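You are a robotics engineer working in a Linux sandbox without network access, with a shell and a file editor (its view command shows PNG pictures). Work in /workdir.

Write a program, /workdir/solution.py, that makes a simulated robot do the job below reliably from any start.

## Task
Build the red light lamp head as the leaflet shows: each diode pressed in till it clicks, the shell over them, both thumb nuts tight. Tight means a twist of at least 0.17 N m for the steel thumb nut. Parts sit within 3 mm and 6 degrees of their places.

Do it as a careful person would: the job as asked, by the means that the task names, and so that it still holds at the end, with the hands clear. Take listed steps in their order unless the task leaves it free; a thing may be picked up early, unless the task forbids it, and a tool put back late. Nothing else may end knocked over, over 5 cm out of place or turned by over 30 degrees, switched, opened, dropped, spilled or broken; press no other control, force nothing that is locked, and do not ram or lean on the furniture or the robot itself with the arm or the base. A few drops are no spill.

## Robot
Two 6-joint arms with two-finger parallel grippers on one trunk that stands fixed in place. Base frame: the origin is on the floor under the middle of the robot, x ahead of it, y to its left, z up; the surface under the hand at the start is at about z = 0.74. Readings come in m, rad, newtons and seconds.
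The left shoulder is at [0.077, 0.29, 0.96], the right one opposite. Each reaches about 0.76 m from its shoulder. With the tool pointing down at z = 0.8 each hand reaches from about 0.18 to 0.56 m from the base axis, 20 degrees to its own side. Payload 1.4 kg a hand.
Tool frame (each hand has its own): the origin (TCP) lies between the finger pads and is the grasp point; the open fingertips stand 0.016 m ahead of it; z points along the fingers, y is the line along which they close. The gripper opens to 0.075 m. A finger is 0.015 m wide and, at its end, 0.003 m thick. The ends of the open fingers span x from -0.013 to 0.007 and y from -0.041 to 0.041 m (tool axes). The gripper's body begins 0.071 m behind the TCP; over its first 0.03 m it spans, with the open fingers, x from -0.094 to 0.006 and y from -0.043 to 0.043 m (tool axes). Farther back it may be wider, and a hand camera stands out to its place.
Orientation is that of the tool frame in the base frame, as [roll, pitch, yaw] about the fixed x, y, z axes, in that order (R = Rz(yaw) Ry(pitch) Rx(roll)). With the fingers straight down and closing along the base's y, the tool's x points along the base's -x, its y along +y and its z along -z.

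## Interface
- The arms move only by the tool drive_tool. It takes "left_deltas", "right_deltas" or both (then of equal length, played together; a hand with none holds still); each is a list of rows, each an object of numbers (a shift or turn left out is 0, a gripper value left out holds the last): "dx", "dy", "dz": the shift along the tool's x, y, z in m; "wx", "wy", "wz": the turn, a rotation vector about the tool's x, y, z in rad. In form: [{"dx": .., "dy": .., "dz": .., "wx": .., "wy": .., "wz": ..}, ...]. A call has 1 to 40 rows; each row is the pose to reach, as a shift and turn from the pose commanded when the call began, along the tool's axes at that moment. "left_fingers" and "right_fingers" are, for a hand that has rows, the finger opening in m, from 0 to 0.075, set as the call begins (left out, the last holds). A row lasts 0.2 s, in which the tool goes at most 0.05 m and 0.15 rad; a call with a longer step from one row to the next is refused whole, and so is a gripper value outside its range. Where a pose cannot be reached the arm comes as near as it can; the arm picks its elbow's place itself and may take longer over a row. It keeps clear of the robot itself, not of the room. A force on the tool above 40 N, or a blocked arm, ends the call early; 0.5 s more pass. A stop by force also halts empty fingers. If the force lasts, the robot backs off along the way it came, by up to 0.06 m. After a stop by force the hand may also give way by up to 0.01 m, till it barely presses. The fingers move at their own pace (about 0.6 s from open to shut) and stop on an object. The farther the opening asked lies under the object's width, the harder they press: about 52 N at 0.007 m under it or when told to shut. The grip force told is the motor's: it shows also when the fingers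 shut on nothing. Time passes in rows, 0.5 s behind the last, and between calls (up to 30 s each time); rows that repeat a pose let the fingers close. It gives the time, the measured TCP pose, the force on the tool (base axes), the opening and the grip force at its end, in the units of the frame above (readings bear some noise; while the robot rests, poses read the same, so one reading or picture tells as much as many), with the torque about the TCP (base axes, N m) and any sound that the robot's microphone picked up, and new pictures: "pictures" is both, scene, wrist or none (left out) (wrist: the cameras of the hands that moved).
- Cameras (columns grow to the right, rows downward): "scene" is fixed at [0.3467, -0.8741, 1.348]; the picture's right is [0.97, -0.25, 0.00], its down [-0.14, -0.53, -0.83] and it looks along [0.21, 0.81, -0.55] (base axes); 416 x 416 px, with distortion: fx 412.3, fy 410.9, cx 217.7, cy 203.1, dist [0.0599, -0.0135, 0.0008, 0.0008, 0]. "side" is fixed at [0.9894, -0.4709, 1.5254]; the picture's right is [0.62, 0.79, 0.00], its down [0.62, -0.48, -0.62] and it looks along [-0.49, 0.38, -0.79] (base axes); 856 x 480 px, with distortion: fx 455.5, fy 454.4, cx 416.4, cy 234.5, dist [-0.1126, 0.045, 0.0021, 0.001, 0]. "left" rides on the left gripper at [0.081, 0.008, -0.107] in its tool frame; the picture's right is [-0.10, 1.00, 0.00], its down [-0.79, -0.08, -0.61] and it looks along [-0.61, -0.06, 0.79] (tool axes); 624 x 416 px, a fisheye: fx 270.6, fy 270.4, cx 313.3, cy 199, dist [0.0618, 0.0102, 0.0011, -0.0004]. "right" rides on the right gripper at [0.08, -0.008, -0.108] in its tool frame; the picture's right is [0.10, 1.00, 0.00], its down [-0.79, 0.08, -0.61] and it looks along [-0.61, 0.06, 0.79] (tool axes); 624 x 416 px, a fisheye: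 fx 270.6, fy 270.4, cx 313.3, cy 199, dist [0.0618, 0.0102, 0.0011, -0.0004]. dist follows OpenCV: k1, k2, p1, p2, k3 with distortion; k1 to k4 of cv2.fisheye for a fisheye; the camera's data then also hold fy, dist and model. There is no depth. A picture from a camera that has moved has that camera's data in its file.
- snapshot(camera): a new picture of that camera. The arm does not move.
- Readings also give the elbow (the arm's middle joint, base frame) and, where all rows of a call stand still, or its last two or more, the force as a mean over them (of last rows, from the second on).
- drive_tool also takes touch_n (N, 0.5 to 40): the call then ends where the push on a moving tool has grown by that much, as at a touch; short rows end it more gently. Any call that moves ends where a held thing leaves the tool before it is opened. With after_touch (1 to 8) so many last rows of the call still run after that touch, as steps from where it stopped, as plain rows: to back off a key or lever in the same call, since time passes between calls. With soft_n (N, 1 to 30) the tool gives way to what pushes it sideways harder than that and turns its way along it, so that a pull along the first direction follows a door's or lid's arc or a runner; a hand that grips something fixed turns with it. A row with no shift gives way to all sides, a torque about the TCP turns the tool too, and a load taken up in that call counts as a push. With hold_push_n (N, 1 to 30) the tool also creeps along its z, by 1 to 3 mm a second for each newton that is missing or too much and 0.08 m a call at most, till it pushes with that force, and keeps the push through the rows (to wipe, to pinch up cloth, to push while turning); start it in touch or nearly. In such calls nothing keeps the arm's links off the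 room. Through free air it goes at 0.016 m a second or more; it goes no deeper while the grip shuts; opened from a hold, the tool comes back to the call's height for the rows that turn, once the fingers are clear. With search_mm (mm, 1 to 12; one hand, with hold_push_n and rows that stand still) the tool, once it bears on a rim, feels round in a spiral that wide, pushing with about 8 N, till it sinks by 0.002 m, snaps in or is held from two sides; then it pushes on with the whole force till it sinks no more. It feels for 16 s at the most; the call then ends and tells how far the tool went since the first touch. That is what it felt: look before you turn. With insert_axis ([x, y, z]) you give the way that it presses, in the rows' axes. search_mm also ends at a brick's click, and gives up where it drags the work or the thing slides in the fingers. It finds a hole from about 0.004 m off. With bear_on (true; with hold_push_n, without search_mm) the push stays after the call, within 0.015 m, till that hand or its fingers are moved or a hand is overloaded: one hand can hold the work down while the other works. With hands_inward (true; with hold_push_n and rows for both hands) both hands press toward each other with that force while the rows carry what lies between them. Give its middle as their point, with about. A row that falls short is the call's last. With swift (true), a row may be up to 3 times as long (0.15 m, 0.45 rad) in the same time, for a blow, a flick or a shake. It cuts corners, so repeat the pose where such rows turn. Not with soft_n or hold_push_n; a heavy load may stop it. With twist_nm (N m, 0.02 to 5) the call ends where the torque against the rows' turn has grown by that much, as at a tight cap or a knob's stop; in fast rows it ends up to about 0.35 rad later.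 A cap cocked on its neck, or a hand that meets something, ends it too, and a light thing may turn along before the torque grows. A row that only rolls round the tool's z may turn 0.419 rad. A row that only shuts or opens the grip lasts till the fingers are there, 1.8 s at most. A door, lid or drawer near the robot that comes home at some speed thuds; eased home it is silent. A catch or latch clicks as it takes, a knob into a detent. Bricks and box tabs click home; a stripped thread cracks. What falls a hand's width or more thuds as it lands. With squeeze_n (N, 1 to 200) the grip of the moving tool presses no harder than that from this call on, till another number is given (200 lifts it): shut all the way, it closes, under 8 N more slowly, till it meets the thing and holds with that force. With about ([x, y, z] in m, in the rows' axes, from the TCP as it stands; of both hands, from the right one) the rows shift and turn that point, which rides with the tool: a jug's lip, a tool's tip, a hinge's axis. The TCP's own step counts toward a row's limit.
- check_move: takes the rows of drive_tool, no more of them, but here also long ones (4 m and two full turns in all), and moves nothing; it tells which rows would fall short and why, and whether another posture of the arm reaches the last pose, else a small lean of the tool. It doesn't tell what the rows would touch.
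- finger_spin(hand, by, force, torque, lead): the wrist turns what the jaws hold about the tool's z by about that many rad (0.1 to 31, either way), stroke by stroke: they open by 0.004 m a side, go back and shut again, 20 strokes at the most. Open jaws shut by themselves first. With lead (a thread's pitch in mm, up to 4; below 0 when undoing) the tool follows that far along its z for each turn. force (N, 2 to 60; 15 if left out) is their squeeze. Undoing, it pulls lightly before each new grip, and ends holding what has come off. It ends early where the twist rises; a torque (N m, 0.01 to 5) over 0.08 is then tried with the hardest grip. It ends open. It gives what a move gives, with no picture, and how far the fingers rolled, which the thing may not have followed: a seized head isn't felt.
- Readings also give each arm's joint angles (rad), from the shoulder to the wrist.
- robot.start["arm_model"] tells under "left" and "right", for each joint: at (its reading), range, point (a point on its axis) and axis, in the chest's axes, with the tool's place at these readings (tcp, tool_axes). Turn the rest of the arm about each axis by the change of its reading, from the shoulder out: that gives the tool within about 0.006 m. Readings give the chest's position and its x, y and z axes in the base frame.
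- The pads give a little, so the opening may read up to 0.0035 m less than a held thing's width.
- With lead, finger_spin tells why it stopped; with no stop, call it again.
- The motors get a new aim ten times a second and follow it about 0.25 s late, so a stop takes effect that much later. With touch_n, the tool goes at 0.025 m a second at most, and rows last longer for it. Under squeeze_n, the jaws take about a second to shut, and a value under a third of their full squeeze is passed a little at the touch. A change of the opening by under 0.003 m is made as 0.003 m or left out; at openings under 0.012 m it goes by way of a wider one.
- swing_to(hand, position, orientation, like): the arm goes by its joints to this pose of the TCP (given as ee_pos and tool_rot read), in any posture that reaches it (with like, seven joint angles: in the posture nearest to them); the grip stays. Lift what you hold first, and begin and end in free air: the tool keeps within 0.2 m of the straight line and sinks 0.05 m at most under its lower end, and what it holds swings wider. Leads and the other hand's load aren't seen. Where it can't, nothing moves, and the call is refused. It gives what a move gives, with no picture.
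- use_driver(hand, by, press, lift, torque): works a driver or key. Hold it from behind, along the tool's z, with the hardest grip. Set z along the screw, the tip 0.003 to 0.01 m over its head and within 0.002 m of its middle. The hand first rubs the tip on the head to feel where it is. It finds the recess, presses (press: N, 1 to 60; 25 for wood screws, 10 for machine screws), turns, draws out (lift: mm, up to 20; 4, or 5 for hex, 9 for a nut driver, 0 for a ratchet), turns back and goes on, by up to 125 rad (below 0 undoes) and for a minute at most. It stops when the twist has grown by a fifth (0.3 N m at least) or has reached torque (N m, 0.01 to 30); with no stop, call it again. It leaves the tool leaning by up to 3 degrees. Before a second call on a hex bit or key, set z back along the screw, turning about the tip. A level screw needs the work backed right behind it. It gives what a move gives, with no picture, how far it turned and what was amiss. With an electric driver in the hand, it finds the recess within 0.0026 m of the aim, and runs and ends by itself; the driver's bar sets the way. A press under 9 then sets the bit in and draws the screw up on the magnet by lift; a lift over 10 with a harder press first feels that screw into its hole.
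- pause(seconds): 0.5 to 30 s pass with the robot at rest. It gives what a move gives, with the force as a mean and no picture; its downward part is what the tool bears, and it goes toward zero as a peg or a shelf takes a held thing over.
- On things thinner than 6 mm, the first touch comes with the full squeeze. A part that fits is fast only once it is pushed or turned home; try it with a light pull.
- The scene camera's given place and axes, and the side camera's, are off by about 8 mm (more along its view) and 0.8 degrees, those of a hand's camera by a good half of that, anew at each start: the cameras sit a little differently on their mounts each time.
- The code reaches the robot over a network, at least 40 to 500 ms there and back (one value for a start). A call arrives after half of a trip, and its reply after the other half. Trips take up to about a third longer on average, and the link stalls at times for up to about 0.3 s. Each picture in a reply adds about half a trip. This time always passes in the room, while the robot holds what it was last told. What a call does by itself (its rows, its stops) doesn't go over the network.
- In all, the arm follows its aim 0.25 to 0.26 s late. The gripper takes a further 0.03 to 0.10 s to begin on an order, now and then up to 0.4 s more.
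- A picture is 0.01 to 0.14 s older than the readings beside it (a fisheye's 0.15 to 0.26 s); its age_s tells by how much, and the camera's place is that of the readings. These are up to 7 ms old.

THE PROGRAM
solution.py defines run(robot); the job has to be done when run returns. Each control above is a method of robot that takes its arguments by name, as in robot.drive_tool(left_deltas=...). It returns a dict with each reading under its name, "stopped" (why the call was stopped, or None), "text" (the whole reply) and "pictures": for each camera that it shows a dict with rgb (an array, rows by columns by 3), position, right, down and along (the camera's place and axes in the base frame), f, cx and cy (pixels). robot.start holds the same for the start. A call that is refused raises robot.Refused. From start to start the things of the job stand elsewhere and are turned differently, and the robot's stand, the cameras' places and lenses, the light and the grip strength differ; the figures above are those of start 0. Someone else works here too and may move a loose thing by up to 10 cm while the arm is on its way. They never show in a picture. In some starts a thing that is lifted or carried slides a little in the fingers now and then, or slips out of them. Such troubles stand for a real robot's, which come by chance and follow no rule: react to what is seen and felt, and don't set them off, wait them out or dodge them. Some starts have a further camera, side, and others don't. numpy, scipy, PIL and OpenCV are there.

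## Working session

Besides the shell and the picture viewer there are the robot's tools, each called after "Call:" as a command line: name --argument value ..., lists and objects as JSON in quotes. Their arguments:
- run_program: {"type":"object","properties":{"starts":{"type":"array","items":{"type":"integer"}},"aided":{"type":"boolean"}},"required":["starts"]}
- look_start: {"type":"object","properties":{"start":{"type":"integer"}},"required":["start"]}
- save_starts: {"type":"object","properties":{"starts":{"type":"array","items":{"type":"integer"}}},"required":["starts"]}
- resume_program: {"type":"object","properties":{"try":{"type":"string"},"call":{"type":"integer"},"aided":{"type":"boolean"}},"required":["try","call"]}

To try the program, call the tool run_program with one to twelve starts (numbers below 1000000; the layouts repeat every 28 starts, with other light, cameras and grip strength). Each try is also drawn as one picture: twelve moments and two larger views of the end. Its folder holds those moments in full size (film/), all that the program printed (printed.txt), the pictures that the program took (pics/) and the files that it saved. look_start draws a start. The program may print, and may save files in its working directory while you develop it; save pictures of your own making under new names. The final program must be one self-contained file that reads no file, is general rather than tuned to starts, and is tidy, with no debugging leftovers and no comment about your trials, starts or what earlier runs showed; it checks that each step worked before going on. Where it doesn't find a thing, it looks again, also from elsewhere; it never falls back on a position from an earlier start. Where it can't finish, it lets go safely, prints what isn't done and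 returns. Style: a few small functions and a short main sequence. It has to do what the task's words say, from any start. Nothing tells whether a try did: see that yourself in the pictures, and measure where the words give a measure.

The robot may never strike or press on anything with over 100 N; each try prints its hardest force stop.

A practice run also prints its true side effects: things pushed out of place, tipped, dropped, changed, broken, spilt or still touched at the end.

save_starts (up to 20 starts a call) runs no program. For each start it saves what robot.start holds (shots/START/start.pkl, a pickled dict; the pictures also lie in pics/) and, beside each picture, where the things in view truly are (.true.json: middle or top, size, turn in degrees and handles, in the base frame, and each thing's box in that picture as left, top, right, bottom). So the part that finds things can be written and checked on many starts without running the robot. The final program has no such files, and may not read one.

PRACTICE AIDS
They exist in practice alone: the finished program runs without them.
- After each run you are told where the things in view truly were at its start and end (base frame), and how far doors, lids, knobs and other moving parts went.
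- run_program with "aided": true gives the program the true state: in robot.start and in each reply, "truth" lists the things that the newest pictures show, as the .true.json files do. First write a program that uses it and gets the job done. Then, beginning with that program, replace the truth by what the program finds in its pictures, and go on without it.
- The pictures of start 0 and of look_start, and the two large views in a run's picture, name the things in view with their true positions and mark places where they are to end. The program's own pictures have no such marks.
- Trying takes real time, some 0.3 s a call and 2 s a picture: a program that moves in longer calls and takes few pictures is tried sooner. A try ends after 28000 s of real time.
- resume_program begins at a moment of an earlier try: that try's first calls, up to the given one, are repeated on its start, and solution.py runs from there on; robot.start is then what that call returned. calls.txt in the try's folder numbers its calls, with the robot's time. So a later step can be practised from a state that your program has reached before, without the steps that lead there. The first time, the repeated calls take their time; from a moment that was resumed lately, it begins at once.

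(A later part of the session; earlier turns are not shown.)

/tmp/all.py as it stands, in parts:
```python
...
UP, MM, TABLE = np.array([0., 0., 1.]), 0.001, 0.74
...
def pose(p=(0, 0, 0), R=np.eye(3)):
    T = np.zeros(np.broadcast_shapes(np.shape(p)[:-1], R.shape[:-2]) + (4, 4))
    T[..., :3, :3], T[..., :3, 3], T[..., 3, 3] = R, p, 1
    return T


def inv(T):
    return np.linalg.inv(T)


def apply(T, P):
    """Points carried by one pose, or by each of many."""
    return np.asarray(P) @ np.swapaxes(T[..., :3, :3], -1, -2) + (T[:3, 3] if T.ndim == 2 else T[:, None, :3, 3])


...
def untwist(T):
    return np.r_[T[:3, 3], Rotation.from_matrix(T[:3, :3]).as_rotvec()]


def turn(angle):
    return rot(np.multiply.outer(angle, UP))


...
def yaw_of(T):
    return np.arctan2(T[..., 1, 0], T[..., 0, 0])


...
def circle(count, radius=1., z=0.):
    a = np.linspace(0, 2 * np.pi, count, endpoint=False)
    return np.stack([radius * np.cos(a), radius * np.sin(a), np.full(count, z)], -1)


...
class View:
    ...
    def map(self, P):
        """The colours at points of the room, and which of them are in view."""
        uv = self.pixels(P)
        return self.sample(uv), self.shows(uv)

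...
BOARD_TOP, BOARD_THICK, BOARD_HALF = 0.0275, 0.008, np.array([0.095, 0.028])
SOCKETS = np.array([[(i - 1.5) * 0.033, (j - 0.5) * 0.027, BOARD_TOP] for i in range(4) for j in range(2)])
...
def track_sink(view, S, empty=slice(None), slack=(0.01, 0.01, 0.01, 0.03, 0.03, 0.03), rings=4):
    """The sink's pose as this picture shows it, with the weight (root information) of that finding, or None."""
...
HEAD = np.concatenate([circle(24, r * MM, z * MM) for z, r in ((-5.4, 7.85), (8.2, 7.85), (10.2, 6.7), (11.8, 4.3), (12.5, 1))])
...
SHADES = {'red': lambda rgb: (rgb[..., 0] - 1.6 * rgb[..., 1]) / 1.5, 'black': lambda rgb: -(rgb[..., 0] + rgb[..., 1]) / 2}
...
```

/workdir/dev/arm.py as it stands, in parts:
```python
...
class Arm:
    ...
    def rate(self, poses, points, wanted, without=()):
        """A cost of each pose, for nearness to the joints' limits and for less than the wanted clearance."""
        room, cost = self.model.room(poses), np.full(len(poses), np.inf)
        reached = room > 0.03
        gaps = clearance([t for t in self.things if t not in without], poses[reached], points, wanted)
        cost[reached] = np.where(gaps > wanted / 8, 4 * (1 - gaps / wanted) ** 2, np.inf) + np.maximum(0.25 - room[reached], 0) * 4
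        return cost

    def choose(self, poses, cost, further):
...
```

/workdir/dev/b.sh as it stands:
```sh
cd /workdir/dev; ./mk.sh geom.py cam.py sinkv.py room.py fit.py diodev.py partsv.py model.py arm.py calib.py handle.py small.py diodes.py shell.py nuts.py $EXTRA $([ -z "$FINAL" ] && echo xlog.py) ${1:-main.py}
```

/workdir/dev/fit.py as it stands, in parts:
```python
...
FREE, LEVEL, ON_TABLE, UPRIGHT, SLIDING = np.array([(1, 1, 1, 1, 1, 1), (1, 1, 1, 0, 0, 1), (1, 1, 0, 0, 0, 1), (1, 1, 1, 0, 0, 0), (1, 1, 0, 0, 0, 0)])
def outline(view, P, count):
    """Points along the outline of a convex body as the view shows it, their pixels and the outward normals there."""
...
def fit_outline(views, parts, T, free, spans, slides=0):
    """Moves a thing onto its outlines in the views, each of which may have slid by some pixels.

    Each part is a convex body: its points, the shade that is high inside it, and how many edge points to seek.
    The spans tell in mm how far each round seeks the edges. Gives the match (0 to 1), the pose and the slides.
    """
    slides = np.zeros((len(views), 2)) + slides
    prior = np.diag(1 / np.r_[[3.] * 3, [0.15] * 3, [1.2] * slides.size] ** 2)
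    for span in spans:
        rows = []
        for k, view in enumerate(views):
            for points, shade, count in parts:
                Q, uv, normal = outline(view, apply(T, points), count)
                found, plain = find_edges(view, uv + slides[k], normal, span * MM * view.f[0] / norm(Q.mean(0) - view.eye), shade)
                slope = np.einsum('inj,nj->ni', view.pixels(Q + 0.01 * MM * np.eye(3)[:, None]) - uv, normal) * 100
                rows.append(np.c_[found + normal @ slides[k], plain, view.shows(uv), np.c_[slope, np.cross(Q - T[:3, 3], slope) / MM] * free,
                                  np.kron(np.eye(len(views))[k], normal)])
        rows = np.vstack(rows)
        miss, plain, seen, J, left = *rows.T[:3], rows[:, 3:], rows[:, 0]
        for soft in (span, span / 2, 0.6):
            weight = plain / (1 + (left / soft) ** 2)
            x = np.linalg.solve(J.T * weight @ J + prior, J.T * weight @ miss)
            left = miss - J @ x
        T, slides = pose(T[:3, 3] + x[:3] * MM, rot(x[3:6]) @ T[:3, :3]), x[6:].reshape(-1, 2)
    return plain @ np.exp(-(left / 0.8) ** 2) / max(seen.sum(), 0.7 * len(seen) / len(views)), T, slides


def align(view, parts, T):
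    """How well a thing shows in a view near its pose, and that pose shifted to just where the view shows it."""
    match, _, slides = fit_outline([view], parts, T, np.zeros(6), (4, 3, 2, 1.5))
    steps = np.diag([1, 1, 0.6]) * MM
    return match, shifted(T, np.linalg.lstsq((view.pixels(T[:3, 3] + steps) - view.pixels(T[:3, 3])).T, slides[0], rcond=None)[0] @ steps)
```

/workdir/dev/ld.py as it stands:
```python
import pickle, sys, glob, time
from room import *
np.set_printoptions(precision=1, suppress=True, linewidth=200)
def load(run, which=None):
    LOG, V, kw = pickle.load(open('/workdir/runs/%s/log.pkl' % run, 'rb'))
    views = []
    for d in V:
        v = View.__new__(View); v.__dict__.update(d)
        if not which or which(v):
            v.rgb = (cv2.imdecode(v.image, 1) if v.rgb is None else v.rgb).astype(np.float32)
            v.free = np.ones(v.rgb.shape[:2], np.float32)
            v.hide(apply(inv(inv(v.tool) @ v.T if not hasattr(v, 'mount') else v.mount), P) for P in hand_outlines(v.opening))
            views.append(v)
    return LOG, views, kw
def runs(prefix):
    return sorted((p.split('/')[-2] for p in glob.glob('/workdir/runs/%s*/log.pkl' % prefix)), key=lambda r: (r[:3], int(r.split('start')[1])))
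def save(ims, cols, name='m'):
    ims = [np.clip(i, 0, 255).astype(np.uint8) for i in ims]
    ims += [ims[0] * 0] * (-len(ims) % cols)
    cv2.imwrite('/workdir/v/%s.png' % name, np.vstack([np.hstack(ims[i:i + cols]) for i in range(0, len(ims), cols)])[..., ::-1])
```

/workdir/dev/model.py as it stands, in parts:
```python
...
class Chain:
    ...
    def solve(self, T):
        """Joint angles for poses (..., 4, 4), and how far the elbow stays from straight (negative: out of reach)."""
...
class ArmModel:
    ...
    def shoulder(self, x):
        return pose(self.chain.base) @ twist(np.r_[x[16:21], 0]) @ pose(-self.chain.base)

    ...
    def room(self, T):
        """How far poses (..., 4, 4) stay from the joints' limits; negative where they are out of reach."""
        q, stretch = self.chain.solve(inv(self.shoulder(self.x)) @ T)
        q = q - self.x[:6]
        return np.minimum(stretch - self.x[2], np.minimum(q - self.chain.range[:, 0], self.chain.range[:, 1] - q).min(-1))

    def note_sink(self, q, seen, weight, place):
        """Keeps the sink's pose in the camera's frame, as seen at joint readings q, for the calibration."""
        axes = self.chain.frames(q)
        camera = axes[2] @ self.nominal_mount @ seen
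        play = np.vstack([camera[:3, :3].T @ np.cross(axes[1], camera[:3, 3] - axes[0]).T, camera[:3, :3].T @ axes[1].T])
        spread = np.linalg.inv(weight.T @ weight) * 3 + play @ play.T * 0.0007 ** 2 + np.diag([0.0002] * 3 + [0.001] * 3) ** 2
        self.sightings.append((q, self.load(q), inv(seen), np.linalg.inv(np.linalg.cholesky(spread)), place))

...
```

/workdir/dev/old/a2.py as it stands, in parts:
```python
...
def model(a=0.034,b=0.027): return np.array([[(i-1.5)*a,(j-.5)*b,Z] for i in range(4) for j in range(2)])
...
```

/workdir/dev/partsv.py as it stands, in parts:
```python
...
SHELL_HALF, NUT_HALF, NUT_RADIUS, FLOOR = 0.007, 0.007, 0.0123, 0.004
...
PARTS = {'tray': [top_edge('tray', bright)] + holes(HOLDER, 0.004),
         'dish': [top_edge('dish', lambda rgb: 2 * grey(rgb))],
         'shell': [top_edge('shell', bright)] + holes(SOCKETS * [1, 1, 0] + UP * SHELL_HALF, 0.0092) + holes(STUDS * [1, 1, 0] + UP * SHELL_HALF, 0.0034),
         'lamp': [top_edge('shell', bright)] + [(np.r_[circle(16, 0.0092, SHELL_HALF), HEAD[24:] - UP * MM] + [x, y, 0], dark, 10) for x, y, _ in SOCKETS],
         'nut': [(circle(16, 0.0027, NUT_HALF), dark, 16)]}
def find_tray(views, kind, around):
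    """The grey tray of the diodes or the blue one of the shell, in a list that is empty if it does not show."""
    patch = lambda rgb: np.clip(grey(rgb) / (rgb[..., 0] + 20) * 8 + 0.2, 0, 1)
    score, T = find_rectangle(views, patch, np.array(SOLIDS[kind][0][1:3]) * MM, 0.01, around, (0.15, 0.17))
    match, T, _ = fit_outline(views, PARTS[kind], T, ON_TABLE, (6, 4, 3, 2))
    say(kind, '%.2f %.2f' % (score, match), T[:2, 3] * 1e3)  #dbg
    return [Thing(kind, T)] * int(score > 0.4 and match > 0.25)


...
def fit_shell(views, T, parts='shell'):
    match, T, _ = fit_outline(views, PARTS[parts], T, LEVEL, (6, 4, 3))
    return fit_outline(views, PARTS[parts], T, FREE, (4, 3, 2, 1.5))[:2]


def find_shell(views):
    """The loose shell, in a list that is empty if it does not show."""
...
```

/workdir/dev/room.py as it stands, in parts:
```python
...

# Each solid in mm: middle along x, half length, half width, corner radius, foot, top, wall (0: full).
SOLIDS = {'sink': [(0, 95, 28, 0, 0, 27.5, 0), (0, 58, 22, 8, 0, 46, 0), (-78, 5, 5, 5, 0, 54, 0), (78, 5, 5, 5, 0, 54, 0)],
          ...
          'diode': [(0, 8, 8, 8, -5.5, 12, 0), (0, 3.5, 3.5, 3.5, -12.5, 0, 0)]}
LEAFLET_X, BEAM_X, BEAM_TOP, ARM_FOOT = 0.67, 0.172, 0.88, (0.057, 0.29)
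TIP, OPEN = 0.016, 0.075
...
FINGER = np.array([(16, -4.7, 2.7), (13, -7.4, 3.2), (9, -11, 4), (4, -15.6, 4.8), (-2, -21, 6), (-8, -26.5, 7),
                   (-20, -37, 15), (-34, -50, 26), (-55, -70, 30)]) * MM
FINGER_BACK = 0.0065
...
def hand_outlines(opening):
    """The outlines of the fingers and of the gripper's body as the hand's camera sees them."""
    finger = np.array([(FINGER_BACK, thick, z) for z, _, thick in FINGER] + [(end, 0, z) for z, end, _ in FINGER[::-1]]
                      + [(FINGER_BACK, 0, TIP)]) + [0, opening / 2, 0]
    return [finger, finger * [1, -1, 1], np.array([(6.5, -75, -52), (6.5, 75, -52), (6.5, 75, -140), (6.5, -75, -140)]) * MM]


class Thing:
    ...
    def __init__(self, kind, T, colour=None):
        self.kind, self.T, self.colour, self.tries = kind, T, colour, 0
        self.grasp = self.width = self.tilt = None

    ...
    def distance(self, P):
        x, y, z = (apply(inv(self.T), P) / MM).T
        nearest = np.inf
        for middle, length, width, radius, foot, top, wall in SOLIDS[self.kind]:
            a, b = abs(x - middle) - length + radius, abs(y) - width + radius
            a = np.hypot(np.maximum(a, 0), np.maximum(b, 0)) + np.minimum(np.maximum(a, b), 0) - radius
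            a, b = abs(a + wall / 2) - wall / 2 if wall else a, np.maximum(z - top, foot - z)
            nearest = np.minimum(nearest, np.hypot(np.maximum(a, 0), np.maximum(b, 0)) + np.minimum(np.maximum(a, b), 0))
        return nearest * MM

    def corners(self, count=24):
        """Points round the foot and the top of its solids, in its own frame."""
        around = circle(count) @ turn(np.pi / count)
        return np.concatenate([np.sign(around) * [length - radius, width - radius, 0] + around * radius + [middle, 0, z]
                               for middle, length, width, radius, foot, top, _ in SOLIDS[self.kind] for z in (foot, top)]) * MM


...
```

```bash
cd /workdir/dev && mkdir -p old/v4 && cp *.py old/v4/ && python3 - <<'E'
def sub(f,a,b,n=1):
    s=open(f).read(); assert a in s,(f,a); open(f,'w').write(s.replace(a,b) if n==0 else s.replace(a,b,n))
s=open('room.py').read()
a=s.index('# Each solid in mm'); b=s.index('LEAFLET_X, BEAM_X')
s=s[:a]+'''# Each solid in mm: middle (x, y), half length, half width, corner radius, foot, top, wall (0: full).
SOLIDS = {'sink': [(0, 0, 95, 28, 0, 0, 27.5, 0), (-78, 0, 5, 5, 5, 0, 54, 0), (78, 0, 5, 5, 5, 0, 54, 0)],
          'tray': [(0, 0, 110, 65, 14, 0, 12.5, 2.5), (0, 0, 110, 65, 14, 0, 4, 0), (0, 0, 89, 43, 0, 0, 13, 0)],
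          'dish': [(0, 0, 115, 85, 14, 0, 12, 2.5), (0, 0, 115, 85, 14, 0, 4, 0)],
          'shell': [(0, 0, 95, 28, 0, -7, 7, 0)],
          'nut': [(0, 0, 12.3, 12.3, 12.3, -7, 7, 0)],
          'diode': [(0, 0, 8, 8, 8, -5.5, 12, 0), (0, 0, 3.5, 3.5, 3.5, -12.5, 0, 0)]}
'''+s[b:]
open('room.py','w').write(s)
sub('room.py','(-20, -37, 15), (-34, -50, 26), (-55, -70, 30)]) * MM','(-20, -37, 12.5), (-34, -50, 18.5), (-47, -62, 24), (-61, -75, 26)]) * MM')
sub('room.py','''    return [finger, finger * [1, -1, 1], np.array([(6.5, -75, -52), (6.5, 75, -52), (6.5, 75, -140), (6.5, -75, -140)]) * MM]
''','''    half = max(0.044, opening / 2 + 0.026)
    return [finger, finger * [1, -1, 1], np.c_[[FINGER_BACK] * 4, [-half, half, half, -half], [-0.06, -0.06, -0.14, -0.14]]]
''')
sub('room.py','''        self.kind, self.T, self.colour, self.tries = kind, T, colour, 0
''','''        self.kind, self.T, self.colour, self.solids, self.tries = kind, T, colour, list(SOLIDS[kind]), 0
''')
sub('room.py','''        for middle, length, width, radius, foot, top, wall in SOLIDS[self.kind]:
            a, b = abs(x - middle) - length + radius, abs(y) - width + radius
''','''        for x0, y0, length, width, radius, foot, top, wall in self.solids:
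            a, b = abs(x - x0) - length + radius, abs(y - y0) - width + radius
''')
sub('room.py','''around * radius + [middle, 0, z]
                               for middle, length, width, radius, foot, top, _ in SOLIDS[self.kind] for z in (foot, top)]) * MM
''','''around * radius + [x, y, z]
                               for x, y, length, width, radius, foot, top, _ in self.solids for z in (foot, top)]) * MM
''')
sub('partsv.py','SOLIDS[kind][0][1:3]','SOLIDS[kind][0][2:4]')
sub('fit.py','max(seen.sum(), 0.7 * len(seen) / len(views))','max(seen.sum(), min(0.7 * len(seen) / len(views), 60))')
sub('model.py','''    def note_sink(''','''    def doubt(self, T):
        """How little the model is to be trusted at poses near full stretch, where the shoulder's error bends the elbow much."""
        return np.maximum(abs(self.chain.solve(inv(self.shoulder(self.x)) @ T)[0] - self.chain.solve(T)[0])[..., 2] - 0.13, 0)

    def note_sink(''')
sub('arm.py','''np.inf) + np.maximum(0.25 - room[reached], 0) * 4
        return cost
''','''np.inf)
        return cost + 4 * np.maximum(0.25 - room, 0) + 40 * self.model.doubt(poses)
''')
E
cat > a18.py <<'E'
import builtins
builtins.say=print
from ld import *
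from partsv import *
SEAT=SOCKETS+UP*0.0055
col={k:c for c,ks in {'red': (0, 3, 4, 7), 'black': (1, 2, 5, 6)}.items() for k in ks}
board=np.array([(x*0.095,y*0.028,z) for x in (-1,1) for y in (-1,1) for z in (BOARD_TOP,BOARD_TOP-BOARD_THICK)])
parts=[(board,lambda rgb: rgb[...,1]-rgb[...,0],60)]+[(HEAD+SEAT[k],SHADES[col[k]],14) for k in range(8)]
LOG,V,kw=load('028_start7',lambda v:v.tag=='shell')
S=np.array(kw['kept']['diodes']['sink']); ims=[]
for v in V:
    if abs(v.opening-0.056)<0.003:
        print(v.n, track_sink(v,S,[],(0.01, 0.01, 0.002, 0.004, 0.004, 0.05), 0) is not None, end=' ')
        T=fit_outline([v],parts,S,ON_TABLE,(10,7,5))[1]
        m,T,_=fit_outline([v],parts,T,LEVEL,(4,3,2,1.5)); print(m,untwist(inv(S)@T)*[1e3,1e3,1e3,57,57,57],[ (t['centre'],t['yaw']) for t in v.truth if 'sink' in t['name']])
        im=v.rgb.copy(); im[v.free<.5]*=.7
        for pts, sh, n in parts:
            for p in outline(v, apply(T, pts), n)[1]: cv2.circle(im, tuple(map(int,p)), 1, (255,255,0), -1)
        ims.append(im)
print(S[:3,3],np.degrees(yaw_of(S)))
save(ims[:2],2)
for run in ('028_start1','028_start7','028_start3'):
  LOG,V,kw=load(run,lambda v:v.tag=='shell')
  for i,v in enumerate(V):
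    if abs(v.opening-0.072)<0.0015 or abs(v.opening-0.064)<0.0015:
        sh=[t for t in v.truth if t['name']=='lamp shell'][0]
        m0,T0=fit_shell(V[i-2:i],find_shell(V[i-2:i])[0].T) if find_shell(V[i-2:i]) else (0,None)
        if T0 is None: continue
        T0=pose(T0[:3,3],turn(yaw_of(T0)))
        m,T,sl=fit_outline([v],PARTS['shell'],T0,ON_TABLE,(6,4,3)); m2,T2,sl=fit_outline([v],PARTS['shell'],T,LEVEL,(3,2,1.5))
        print(run,v.n,'%.2f align %.2f on table %.2f level %.2f'%(m0,align(v,PARTS['shell'],T0)[0],m,m2),untwist(inv(T0)@T2)*[1e3,1e3,1e3,57,57,57],sl)
LOG,V,kw=load('028_start3',lambda v:v.tag=='nut0' and v.opening<0.05)
S=kw['S']@pose(UP*(BOARD_TOP+SHELL_HALF)); out=[]
for v in V[4:]:
    T=fit_outline([v],PARTS['lamp'],S,ON_TABLE,(10,7,5))[1]
    m,T,_=fit_outline([v],PARTS['lamp'],T,LEVEL,(4,3,2,1.5)); out.append('%d:%.2f/%.1f'%(v.opening*1e3,m,np.degrees(yaw_of(T))))
print(*out)
E
python3 a18.py | grep -v '^shell'
```

```text
132 True 0.7163921774778967 [ 0.5 -0.9 -0.   0.   0.  -0. ] [([0.298, -0.036, 0.767], -149.0)]
149 False 0.7413180058075723 [ 0.1 -0.4  0.1  0.   0.   0. ] [([0.298, -0.036, 0.767], -149.0)]
166 False 0.7622652730814131 [-0.  -0.3  0.4  0.   0.  -0.1] [([0.298, -0.036, 0.767], -149.0)]
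183 False 0.7397001246073192 [-0.1 -0.3 -0.   0.   0.   0.1] [([0.298, -0.036, 0.767], -149.0)]
200 False 0.7507431299938278 [-0.1 -0.3  0.1  0.   0.   0. ] [([0.298, -0.036, 0.767], -149.0)]
217 False 0.7420416012326035 [-0.2  0.   0.1  0.   0.   0.1] [([0.298, -0.036, 0.767], -149.0)]
[ 0.3 -0.   0.7] 29.96635169934334
028_start1 171 0.86 align 0.34 on table 0.70 level 0.77 [-2.4  2.7  3.1  0.   0.   0.2] [[-0.2  1.8]]
028_start1 187 0.86 align 0.26 on table 0.69 level 0.73 [-4.4  3.9  3.   0.   0.   0.5] [[-0.2  1.9]]
028_start1 204 0.87 align 0.29 on table 0.69 level 0.77 [-3.2  2.9  3.1  0.   0.   0.2] [[-0.2  2. ]]
028_start1 220 0.85 align 0.32 on table 0.70 level 0.76 [-3.3  3.3  2.4  0.   0.   0.3] [[-0.2  1.7]]
028_start1 236 0.87 align 0.27 on table 0.70 level 0.77 [-3.9  3.2  3.1  0.   0.   0.2] [[-0.2  1.9]]
028_start1 252 0.85 align 0.32 on table 0.71 level 0.77 [-3.1  3.   2.6  0.   0.   0.3] [[-0.2  1.6]]
028_start7 131 0.88 align 0.78 on table 0.76 level 0.80 [-0.3 -0.6 -0.4  0.   0.  -0.2] [[-0.2  1.3]]
028_start7 148 0.87 align 0.72 on table 0.74 level 0.76 [-0.8  0.2 -0.2  0.   0.  -0. ] [[-0.1  0.9]]
028_start7 165 0.86 align 0.75 on table 0.77 level 0.78 [ 0.   0.2  0.1  0.   0.  -0.1] [[-0.1  0.7]]
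028_start7 182 0.87 align 0.75 on table 0.75 level 0.78 [-0.8  0.  -0.4  0.   0.  -0. ] [[-0.1  0.8]]
028_start7 199 0.86 align 0.65 on table 0.75 level 0.77 [-1.1 -0.2  0.6  0.   0.   0. ] [[-0.1  0.8]]
028_start7 216 0.86 align 0.63 on table 0.73 level 0.76 [-1.9  0.3 -0.6  0.   0.  -0.1] [[-0.1  0.8]]
028_start3 109 0.76 align 0.54 on table 0.63 level 0.77 [-3.6  0.1 -2.5  0.   0.  -0.3] [[-0.1  0.8]]
38:0.69/40.5 38:0.71/40.6 38:0.70/40.5 39:0.69/40.7 38:0.66/40.6 38:0.72/40.7 38:0.66/40.8 38:0.72/40.8 38:0.66/41.1 23:0.68/40.7 23:0.66/40.9 38:0.71/41.2 23:0.69/40.8 23:0.67/40.9 38:0.70/41.2 23:0.67/40.7 23:0.67/40.9 39:0.71/41.2 23:0.71/40.8 23:0.69/41.0 38:0.70/41.3 22:0.69/40.9 22:0.67/41.1 38:0.69/41.4 23:0.71/41.0 23:0.68/41.2 38:0.70/41.6 22:0.75/41.1 22:0.69/41.3 38:0.68/41.5 23:0.67/41.1 23:0.67/41.2 38:0.69/41.6 22:0.72/41.1 22:0.66/41.2 39:0.70/41.6 23:0.72/41.1 23:0.66/41.2 38:0.71/41.6 22:0.73/41.1 22:0.68/41.3 39:0.68/41.6 23:0.70/41.3 23:0.68/41.4 38:0.71/41.7 23:0.71/41.4 23:0.68/41.4 38:0.69/41.9 23:0.71/41.5 23:0.67/41.6 38:0.69/41.8 23:0.72/41.5 23:0.63/41.7 38:0.72/42.0 23:0.70/41.6 23:0.66/41.6 38:0.69/42.0 23:0.66/41.6 23:0.65/41.7 38:0.69/41.9 23:0.71/41.5 22:0.67/41.8 39:0.70/42.2 23:0.70/41.7 23:0.66/41.9 38:0.68/42.2 22:0.71/41.6 22:0.63/41.7 38:0.69/41.8 23:0.65/41.7 23:0.64/41.8
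```

View /workdir/v/m.png

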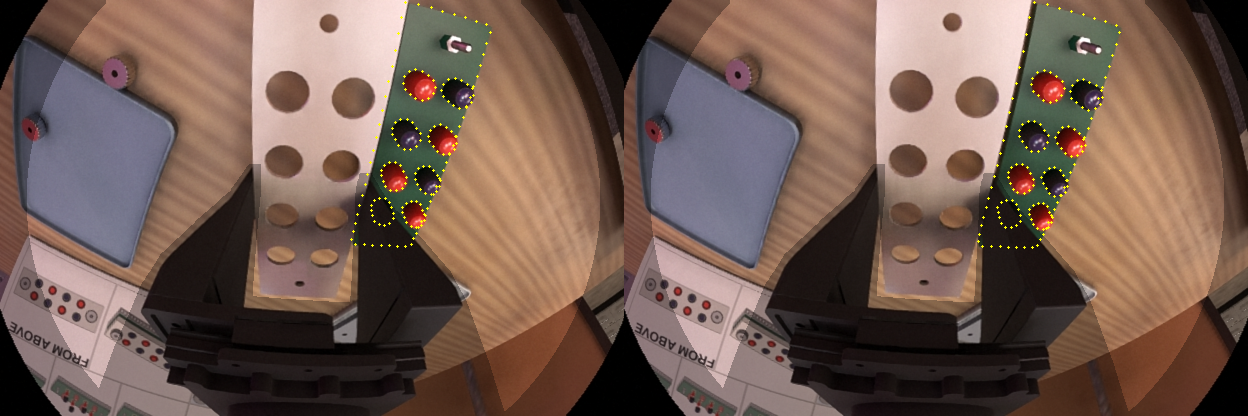

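```bash
cd /workdir/dev && cat b.sh && wc -l *.py | tail -80 && cat geom.py cam.py sinkv.py
```

```text
cd /workdir/dev; ./mk.sh geom.py cam.py sinkv.py room.py fit.py diodev.py partsv.py model.py arm.py calib.py handle.py small.py diodes.py shell.py nuts.py $EXTRA $([ -z "$FINAL" ] && echo xlog.py) ${1:-main.py}
     4 a1.py
    15 a10.py
    56 a11.py
    14 a12.py
     7 a13.py
    13 a14.py
    16 a15.py
    27 a16.py
    20 a17.py
    37 a18.py
    25 a2.py
    33 a3.py
    13 a4.py
    20 a5.py
    27 a6.py
    15 a7.py
    15 a8.py
    27 a9.py
   180 arm.py
    72 calib.py
    88 cam.py
    44 diodes.py
    99 diodev.py
    65 fit.py
    98 geom.py
   170 handle.py
    20 ld.py
    30 main.py
    47 mock.py
   165 model.py
    15 mont.py
   119 nuts.py
    88 partsv.py
    77 room.py
   104 shell.py
    99 sinkv.py
   157 small.py
    20 x1.py
    24 x2.py
    10 x3.py
    23 x4.py
    68 xlog.py
    19 xs0.py
  2285 total
"""Builds the red light lamp head: diodes into the heat sink, the shell over them, both thumb nuts tight."""
import cv2
import numpy as np
from scipy.spatial.transform import Rotation

rad = np.radians
UP, MM, TABLE = np.array([0., 0., 1.]), 0.001, 0.74


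class Stuck(Exception):
    """The job cannot go on."""


# ---------------------------------------------------------------- poses and fitting

def norm(v):
    return np.linalg.norm(v, axis=-1)


def unit(v):
    return np.asarray(v) / (norm(v)[..., None] + 1e-12)


def rot(v):
    v = np.asarray(v, float)
    return cv2.Rodrigues(v)[0] if v.ndim == 1 else Rotation.from_rotvec(v).as_matrix()


def pose(p=(0, 0, 0), R=np.eye(3)):
    T = np.zeros(np.broadcast_shapes(np.shape(p)[:-1], R.shape[:-2]) + (4, 4))
    T[..., :3, :3], T[..., :3, 3], T[..., 3, 3] = R, p, 1
    return T


def inv(T):
    return np.linalg.inv(T)


def apply(T, P):
    """Points carried by one pose, or by each of many."""
    return np.asarray(P) @ np.swapaxes(T[..., :3, :3], -1, -2) + (T[:3, 3] if T.ndim == 2 else T[:, None, :3, 3])


def shifted(T, v):
    return pose(T[..., :3, 3] + v, T[..., :3, :3])


def twist(x):
    return pose(x[:3], rot(x[3:6]))


def untwist(T):
    return np.r_[T[:3, 3], Rotation.from_matrix(T[:3, :3]).as_rotvec()]


def turn(angle):
    return rot(np.multiply.outer(angle, UP))


def facing(heading, tilt=0.):
    """Tool axes with the camera behind the fingers along the heading; a tilt swings the fingers ahead."""
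    return turn(heading) @ rot(np.multiply.outer(tilt, [0, -1, 0])) @ np.diag([-1., 1, -1])


def on_table(x, y, yaw=0.):
    return pose(np.stack([x, y, np.full_like(x, TABLE, float)], -1), turn(yaw))


def yaw_of(T):
    return np.arctan2(T[..., 1, 0], T[..., 0, 0])


def grid(*values):
    """All combinations of the values, as one flat array for each."""
    return [a.ravel() for a in np.meshgrid(*values, indexing='ij')]


def circle(count, radius=1., z=0.):
    a = np.linspace(0, 2 * np.pi, count, endpoint=False)
    return np.stack([radius * np.cos(a), radius * np.sin(a), np.full(count, z)], -1)


def peak(values):
    """Index of the largest value along the last axis, refined between samples."""
    k = np.clip(values.argmax(-1), 1, values.shape[-1] - 2)
    a, b, c = (np.take_along_axis(values, (k + d)[..., None], -1)[..., 0] for d in (-1, 0, 1))
    return k + np.clip(0.5 * (a - c) / np.minimum(a - 2 * b + c, -1e-9), -1, 1)


def gauss_newton(miss, x, steps, soft):
    """Least squares from x; misses beyond soft count less. Gives the solution, the misses and their slopes."""
    x = np.array(x, float)
    for _ in range(steps):
        r = miss(x)
        w = 1 / np.sqrt(1 + (r / soft) ** 2)
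        J = np.stack([(miss(x + 1e-5 * e) - r) / 1e-5 for e in np.eye(len(x))], -1) * w[:, None]
        x -= np.linalg.lstsq(J, r * w, rcond=None)[0]
    return x, miss(x), J
from geom import *

# ---------------------------------------------------------------- pictures

class View:
    """A picture with its lens, the camera's pose T, and the pixels that the robot's own hand leaves free."""

    def __init__(self, pic):
        self.rgb = np.asarray(pic['rgb'], np.float32)
        self.free = np.ones(self.rgb.shape[:2], np.float32)
        self.f, self.c = np.array([pic['f'], pic['fy']]), np.array([pic['cx'], pic['cy']])
        self.dist, self.fisheye = np.asarray(pic['dist'], float), pic['model'] == 'fisheye'
        axes = np.array([pic['right'], pic['down'], pic['along']]).T
        self.T = pose(pic['position'], Rotation.from_matrix(axes).as_matrix())

    @property
    def eye(self):
        return self.T[:3, 3]

    def lens(self, P):
        """Pixels of points given in the camera's frame."""
        k = self.dist
        if self.fisheye:
            r = norm(P[..., :2]) + 1e-12
            t = np.arctan2(r, P[..., 2])
            s = t * t
            xy = P[..., :2] * (t * (1 + s * (k[0] + s * (k[1] + s * (k[2] + s * k[3])))) / r)[..., None]
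        else:
            x, y = np.moveaxis(np.clip(P[..., :2] / np.maximum(P[..., 2:], 1e-3), -1.5, 1.5), -1, 0)
            s = x * x + y * y
            g = 1 + s * (k[0] + s * (k[1] + s * k[4])) + 2 * k[2] * y + 2 * k[3] * x
            xy = np.stack([x * g + k[3] * s, y * g + k[2] * s], -1)
        return xy * self.f + self.c

    def pixels(self, P):
        return self.lens((P - self.eye) @ self.T[:3, :3])

    def sample(self, uv, image=None):
        """Values of the picture, or of an image of its size, at these pixels."""
        image = self.rgb if image is None else image
        flat = np.asarray(uv, np.float32).reshape(-1, uv.shape[-2], 2)
        return cv2.remap(image, flat, None, cv2.INTER_LINEAR).reshape(uv.shape[:-1] + image.shape[2:])

    def shows(self, uv):
        return self.sample(uv, self.free) > 0.99

    def map(self, P):
        """The colours at points of the room, and which of them are in view."""
        uv = self.pixels(P)
        return self.sample(uv), self.shows(uv)

    def hide(self, outlines):
        """Marks the dark corners, and what lies within outlines given in the camera's frame, as not in view."""
        self.free = cv2.circle(self.free * 0, tuple(map(int, self.c)), 290, 1, -1)
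        for P in outlines:
            P = np.concatenate([np.linspace(a, b, 8) for a, b in zip(P, np.roll(P, -1, 0))])
            cv2.fillPoly(self.free, [self.lens(P).round().astype(np.int32)], 0)
        self.free = cv2.erode(self.free, np.ones((7, 7)))


def plane(frame, z, half, step):
    """A grid of points at the height z of a frame."""
    X, Y = np.meshgrid(*(np.arange(-round(h / step), round(h / step) + 1) * step for h in half))
    return apply(frame, np.stack([X, Y, np.full_like(X, z)], -1))


def mean_map(views, P, feature):
    """A feature of the pictures at a grid of points, as the mean over the views that show each."""
    maps = [view.map(P) for view in views]
    return (sum(feature(rgb) * seen for rgb, seen in maps) / (sum(seen for _, seen in maps) + 0.01)).astype(np.float32)


def find_rectangle(views, feature, half, z, around, reach):
    """How well and where a rectangle at the height z shows as a patch of a feature, within reach of a place."""
    step, margin, best = 4 * MM, 0.02, (-np.inf, 0, 0, 0)
    P = plane(on_table(*around), z, np.add(reach, 0.12), step)
    image, within = mean_map(views, P, feature), (abs(P[..., :2] - around) <= reach).all(-1)
    for yaw in rad(np.arange(-90, 90, 3)):
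        beyond = (abs(plane(pose(R=turn(-yaw)), 0, [norm(half + margin)] * 2, step)[..., :2]) - half).max(-1)
        inner, outer = beyond < 0, abs(beyond - margin / 2) < margin / 2
        score = cv2.filter2D(image, -1, inner / inner.sum() - 0.7 * outer / outer.sum(), borderType=cv2.BORDER_CONSTANT) * within
        best = max(best, (score.max(), *P.reshape(-1, 3)[score.argmax(), :2], yaw))
    return best[0], on_table(*best[1:])


def nearer_twin(T, like):
    """Of a pose and the same turned half round, the one that lies more like another."""
    return T if T[:3, 0] @ like[:3, 0] > 0 else T @ pose(R=turn(np.pi))
from cam import *

# ---------------------------------------------------------------- the heat sink in pictures

BOARD_TOP, BOARD_THICK, BOARD_HALF = 0.0275, 0.008, np.array([0.095, 0.028])
SOCKETS = np.array([[(i - 1.5) * 0.033, (j - 0.5) * 0.027, BOARD_TOP] for i in range(4) for j in range(2)])


def ring_score(image, step):
    x = np.arange(-round(0.011 / step), round(0.011 / step) + 1) * step
    r = np.hypot(*np.meshgrid(x, x))
    band = lambda mid: np.exp(-((r - mid) / 0.001) ** 2) / np.exp(-((r - mid) / 0.001) ** 2).sum()
    return cv2.filter2D(image[..., 0] - image[..., 2], -1, band(0.007) - 0.6 * band(0.0098) - 0.4 * band(0.0043))


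def greenness(rgb):
    return (rgb[..., 1] - rgb[..., 0]) / (rgb[..., 1] + rgb[..., 0] + 20)


def green(rgb):
    return np.clip((greenness(rgb) + 0.03) * 10, 0, 1) * (rgb[..., 1] > rgb[..., 2])


def match_sink(view, S):
    """Slides and turns the board's pattern over the picture; gives the best place near S."""
    step, best = 0.001, (-np.inf, S)
    image, seen = view.map(plane(S, BOARD_TOP, (0.135, 0.075), step))
    green = np.where(seen, np.clip((greenness(image) + 0.06) * 12, -1, 1), 0).astype(np.float32)
    rings = np.clip(cv2.dilate(ring_score(image, step), np.ones((3, 3))) / 40, 0, 1).astype(np.float32)
    X, Y = np.meshgrid(np.arange(-105, 106) * step, np.arange(-45, 46) * step)
    for R in turn(rad(np.arange(-8, 9, 2))):
        u, v = X * R[0, 0] + Y * R[1, 0], X * R[0, 1] + Y * R[1, 1]
        board = ((abs(u) < BOARD_HALF[0]) & (abs(v) < BOARD_HALF[1])).astype(np.float32)
        score = cv2.matchTemplate(green, board / board.sum(), cv2.TM_CCORR)
        for x, y, _ in np.round(SOCKETS @ R.T / step).astype(int):
            score += rings[45 + y:106 + y, 105 + x:166 + x] / 12
        y, x = np.unravel_index(score.argmax(), score.shape)
        if score[y, x] > best[0]:
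            best = score[y, x], S @ pose([(x - 30) * step, (y - 30) * step, 0], R)
    return best[1]


def sink_marks(view, S, empty, span):
    """Model points of rings and board edges, the pixels where they show, and the pixel directions they fix."""
    step = 0.0005
    score, n = ring_score(view.map(plane(S, BOARD_TOP, (0.07, 0.035), step))[0], step), round(span / step)
    marks = []
    for c in SOCKETS[empty]:
        x0, y0 = np.round((c[:2] + [0.07, 0.035]) / step).astype(int)
        patch = score[y0 - n:y0 + n + 1, x0 - n:x0 + n + 1]
        y, x = np.unravel_index(patch.argmax(), patch.shape)
        if not (0 < x < 2 * n and 0 < y < 2 * n):
            continue
        at = np.array([(x0 - n + peak(patch[y])) * step - 0.07, (y0 - n + peak(patch[:, x])) * step - 0.035, BOARD_TOP])
        rgb = view.sample(view.pixels(apply(S, at + [circle(24, 0.007), circle(24, 0.0098)])))
        gold = rgb[..., 0] - rgb[..., 2]
        lead = gold[0] - gold[1]
        if np.median(lead) > 15 and lead.min() > 0.35 * np.median(lead):
            marks += [(c, view.pixels(apply(S, at)), d, 0.15) for d in np.eye(2)]
    eye, offsets = apply(inv(S), view.eye), np.arange(-span - 0.002, span + 0.00201, 0.00025)
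    for axis, sign in ((0, 1), (0, -1), (1, 1), (1, -1)):
        out, along = sign * np.eye(3)[axis], np.eye(3)[1 - axis]
        beyond = sign * eye[axis] - BOARD_HALF[axis]
        if abs(beyond) < 0.01:
            continue
        base = out * BOARD_HALF[axis] + UP * (BOARD_TOP - BOARD_THICK * (beyond > 0))
        points = base + np.linspace(-0.92, 0.92, (8, 24)[axis])[:, None] * along * BOARD_HALF[1 - axis]
        uv, tangent = view.pixels(apply(S, points)), view.pixels(apply(S, points + along * 0.001))
        normal = unit(tangent - uv) @ [[0, 1], [-1, 0]]
        normal *= np.sign(np.sum(normal * (view.pixels(apply(S, points + out * 0.001)) - uv), -1))[:, None]
        scale = view.f[0] / np.linalg.norm(points - eye, axis=1)
        lines = uv[:, None] + (scale[:, None] * offsets)[..., None] * normal[:, None]
        rgb = view.sample(lines)
        slope = cv2.GaussianBlur(rgb[..., 0], (0, 1), 1.5)
        slope = slope[:, 2:] - slope[:, :-2]
        k = peak(slope[:, 6:-6])
        for i, at in enumerate(k + 7):
            inner, outer = rgb[i, int(at) - 6], rgb[i, min(int(at) + 7, len(offsets) - 1)]
            if greenness(inner) > -0.03 and greenness(inner) - greenness(outer) > 0.1 and outer[0] - inner[0] > 20 and inner.sum() > 20:
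                marks.append((points[i], uv[i] + normal[i] * scale[i] * (offsets[0] + at * 0.00025), normal[i], 0.6))
    return [np.array(m) for m in zip(*(mark for mark in marks if view.shows(mark[1][None])[0]))]


def track_sink(view, S, empty=slice(None), slack=(0.01, 0.01, 0.01, 0.03, 0.03, 0.03), rings=4):
    """The sink's pose as this picture shows it, with the weight (root information) of that finding, or None."""
    S = match_sink(view, S)
    x = np.zeros(6)
    for span in (0.004, 0.002, 0.0015):
        marks = sink_marks(view, S @ twist(x), empty, span)
        if not marks or len(marks[0]) < 12:
            return None
        P, uv, normal, sigma = marks
        miss = lambda x: np.r_[np.sum((view.pixels(apply(S @ twist(x), P)) - uv) * normal, -1) / sigma, x / slack]
        x, left, J = gauss_newton(miss, x, 5, 2)
    good = abs(left[:-6]) < 3
    if good.sum() < 20 or good.mean() < 0.7 or np.sum(good & (sigma < 0.3)) < 2 * rings:
        return None
    J = J[:-6]
    return S @ twist(x), np.linalg.cholesky(J.T @ J + 1e-3 * np.eye(6)).T
```

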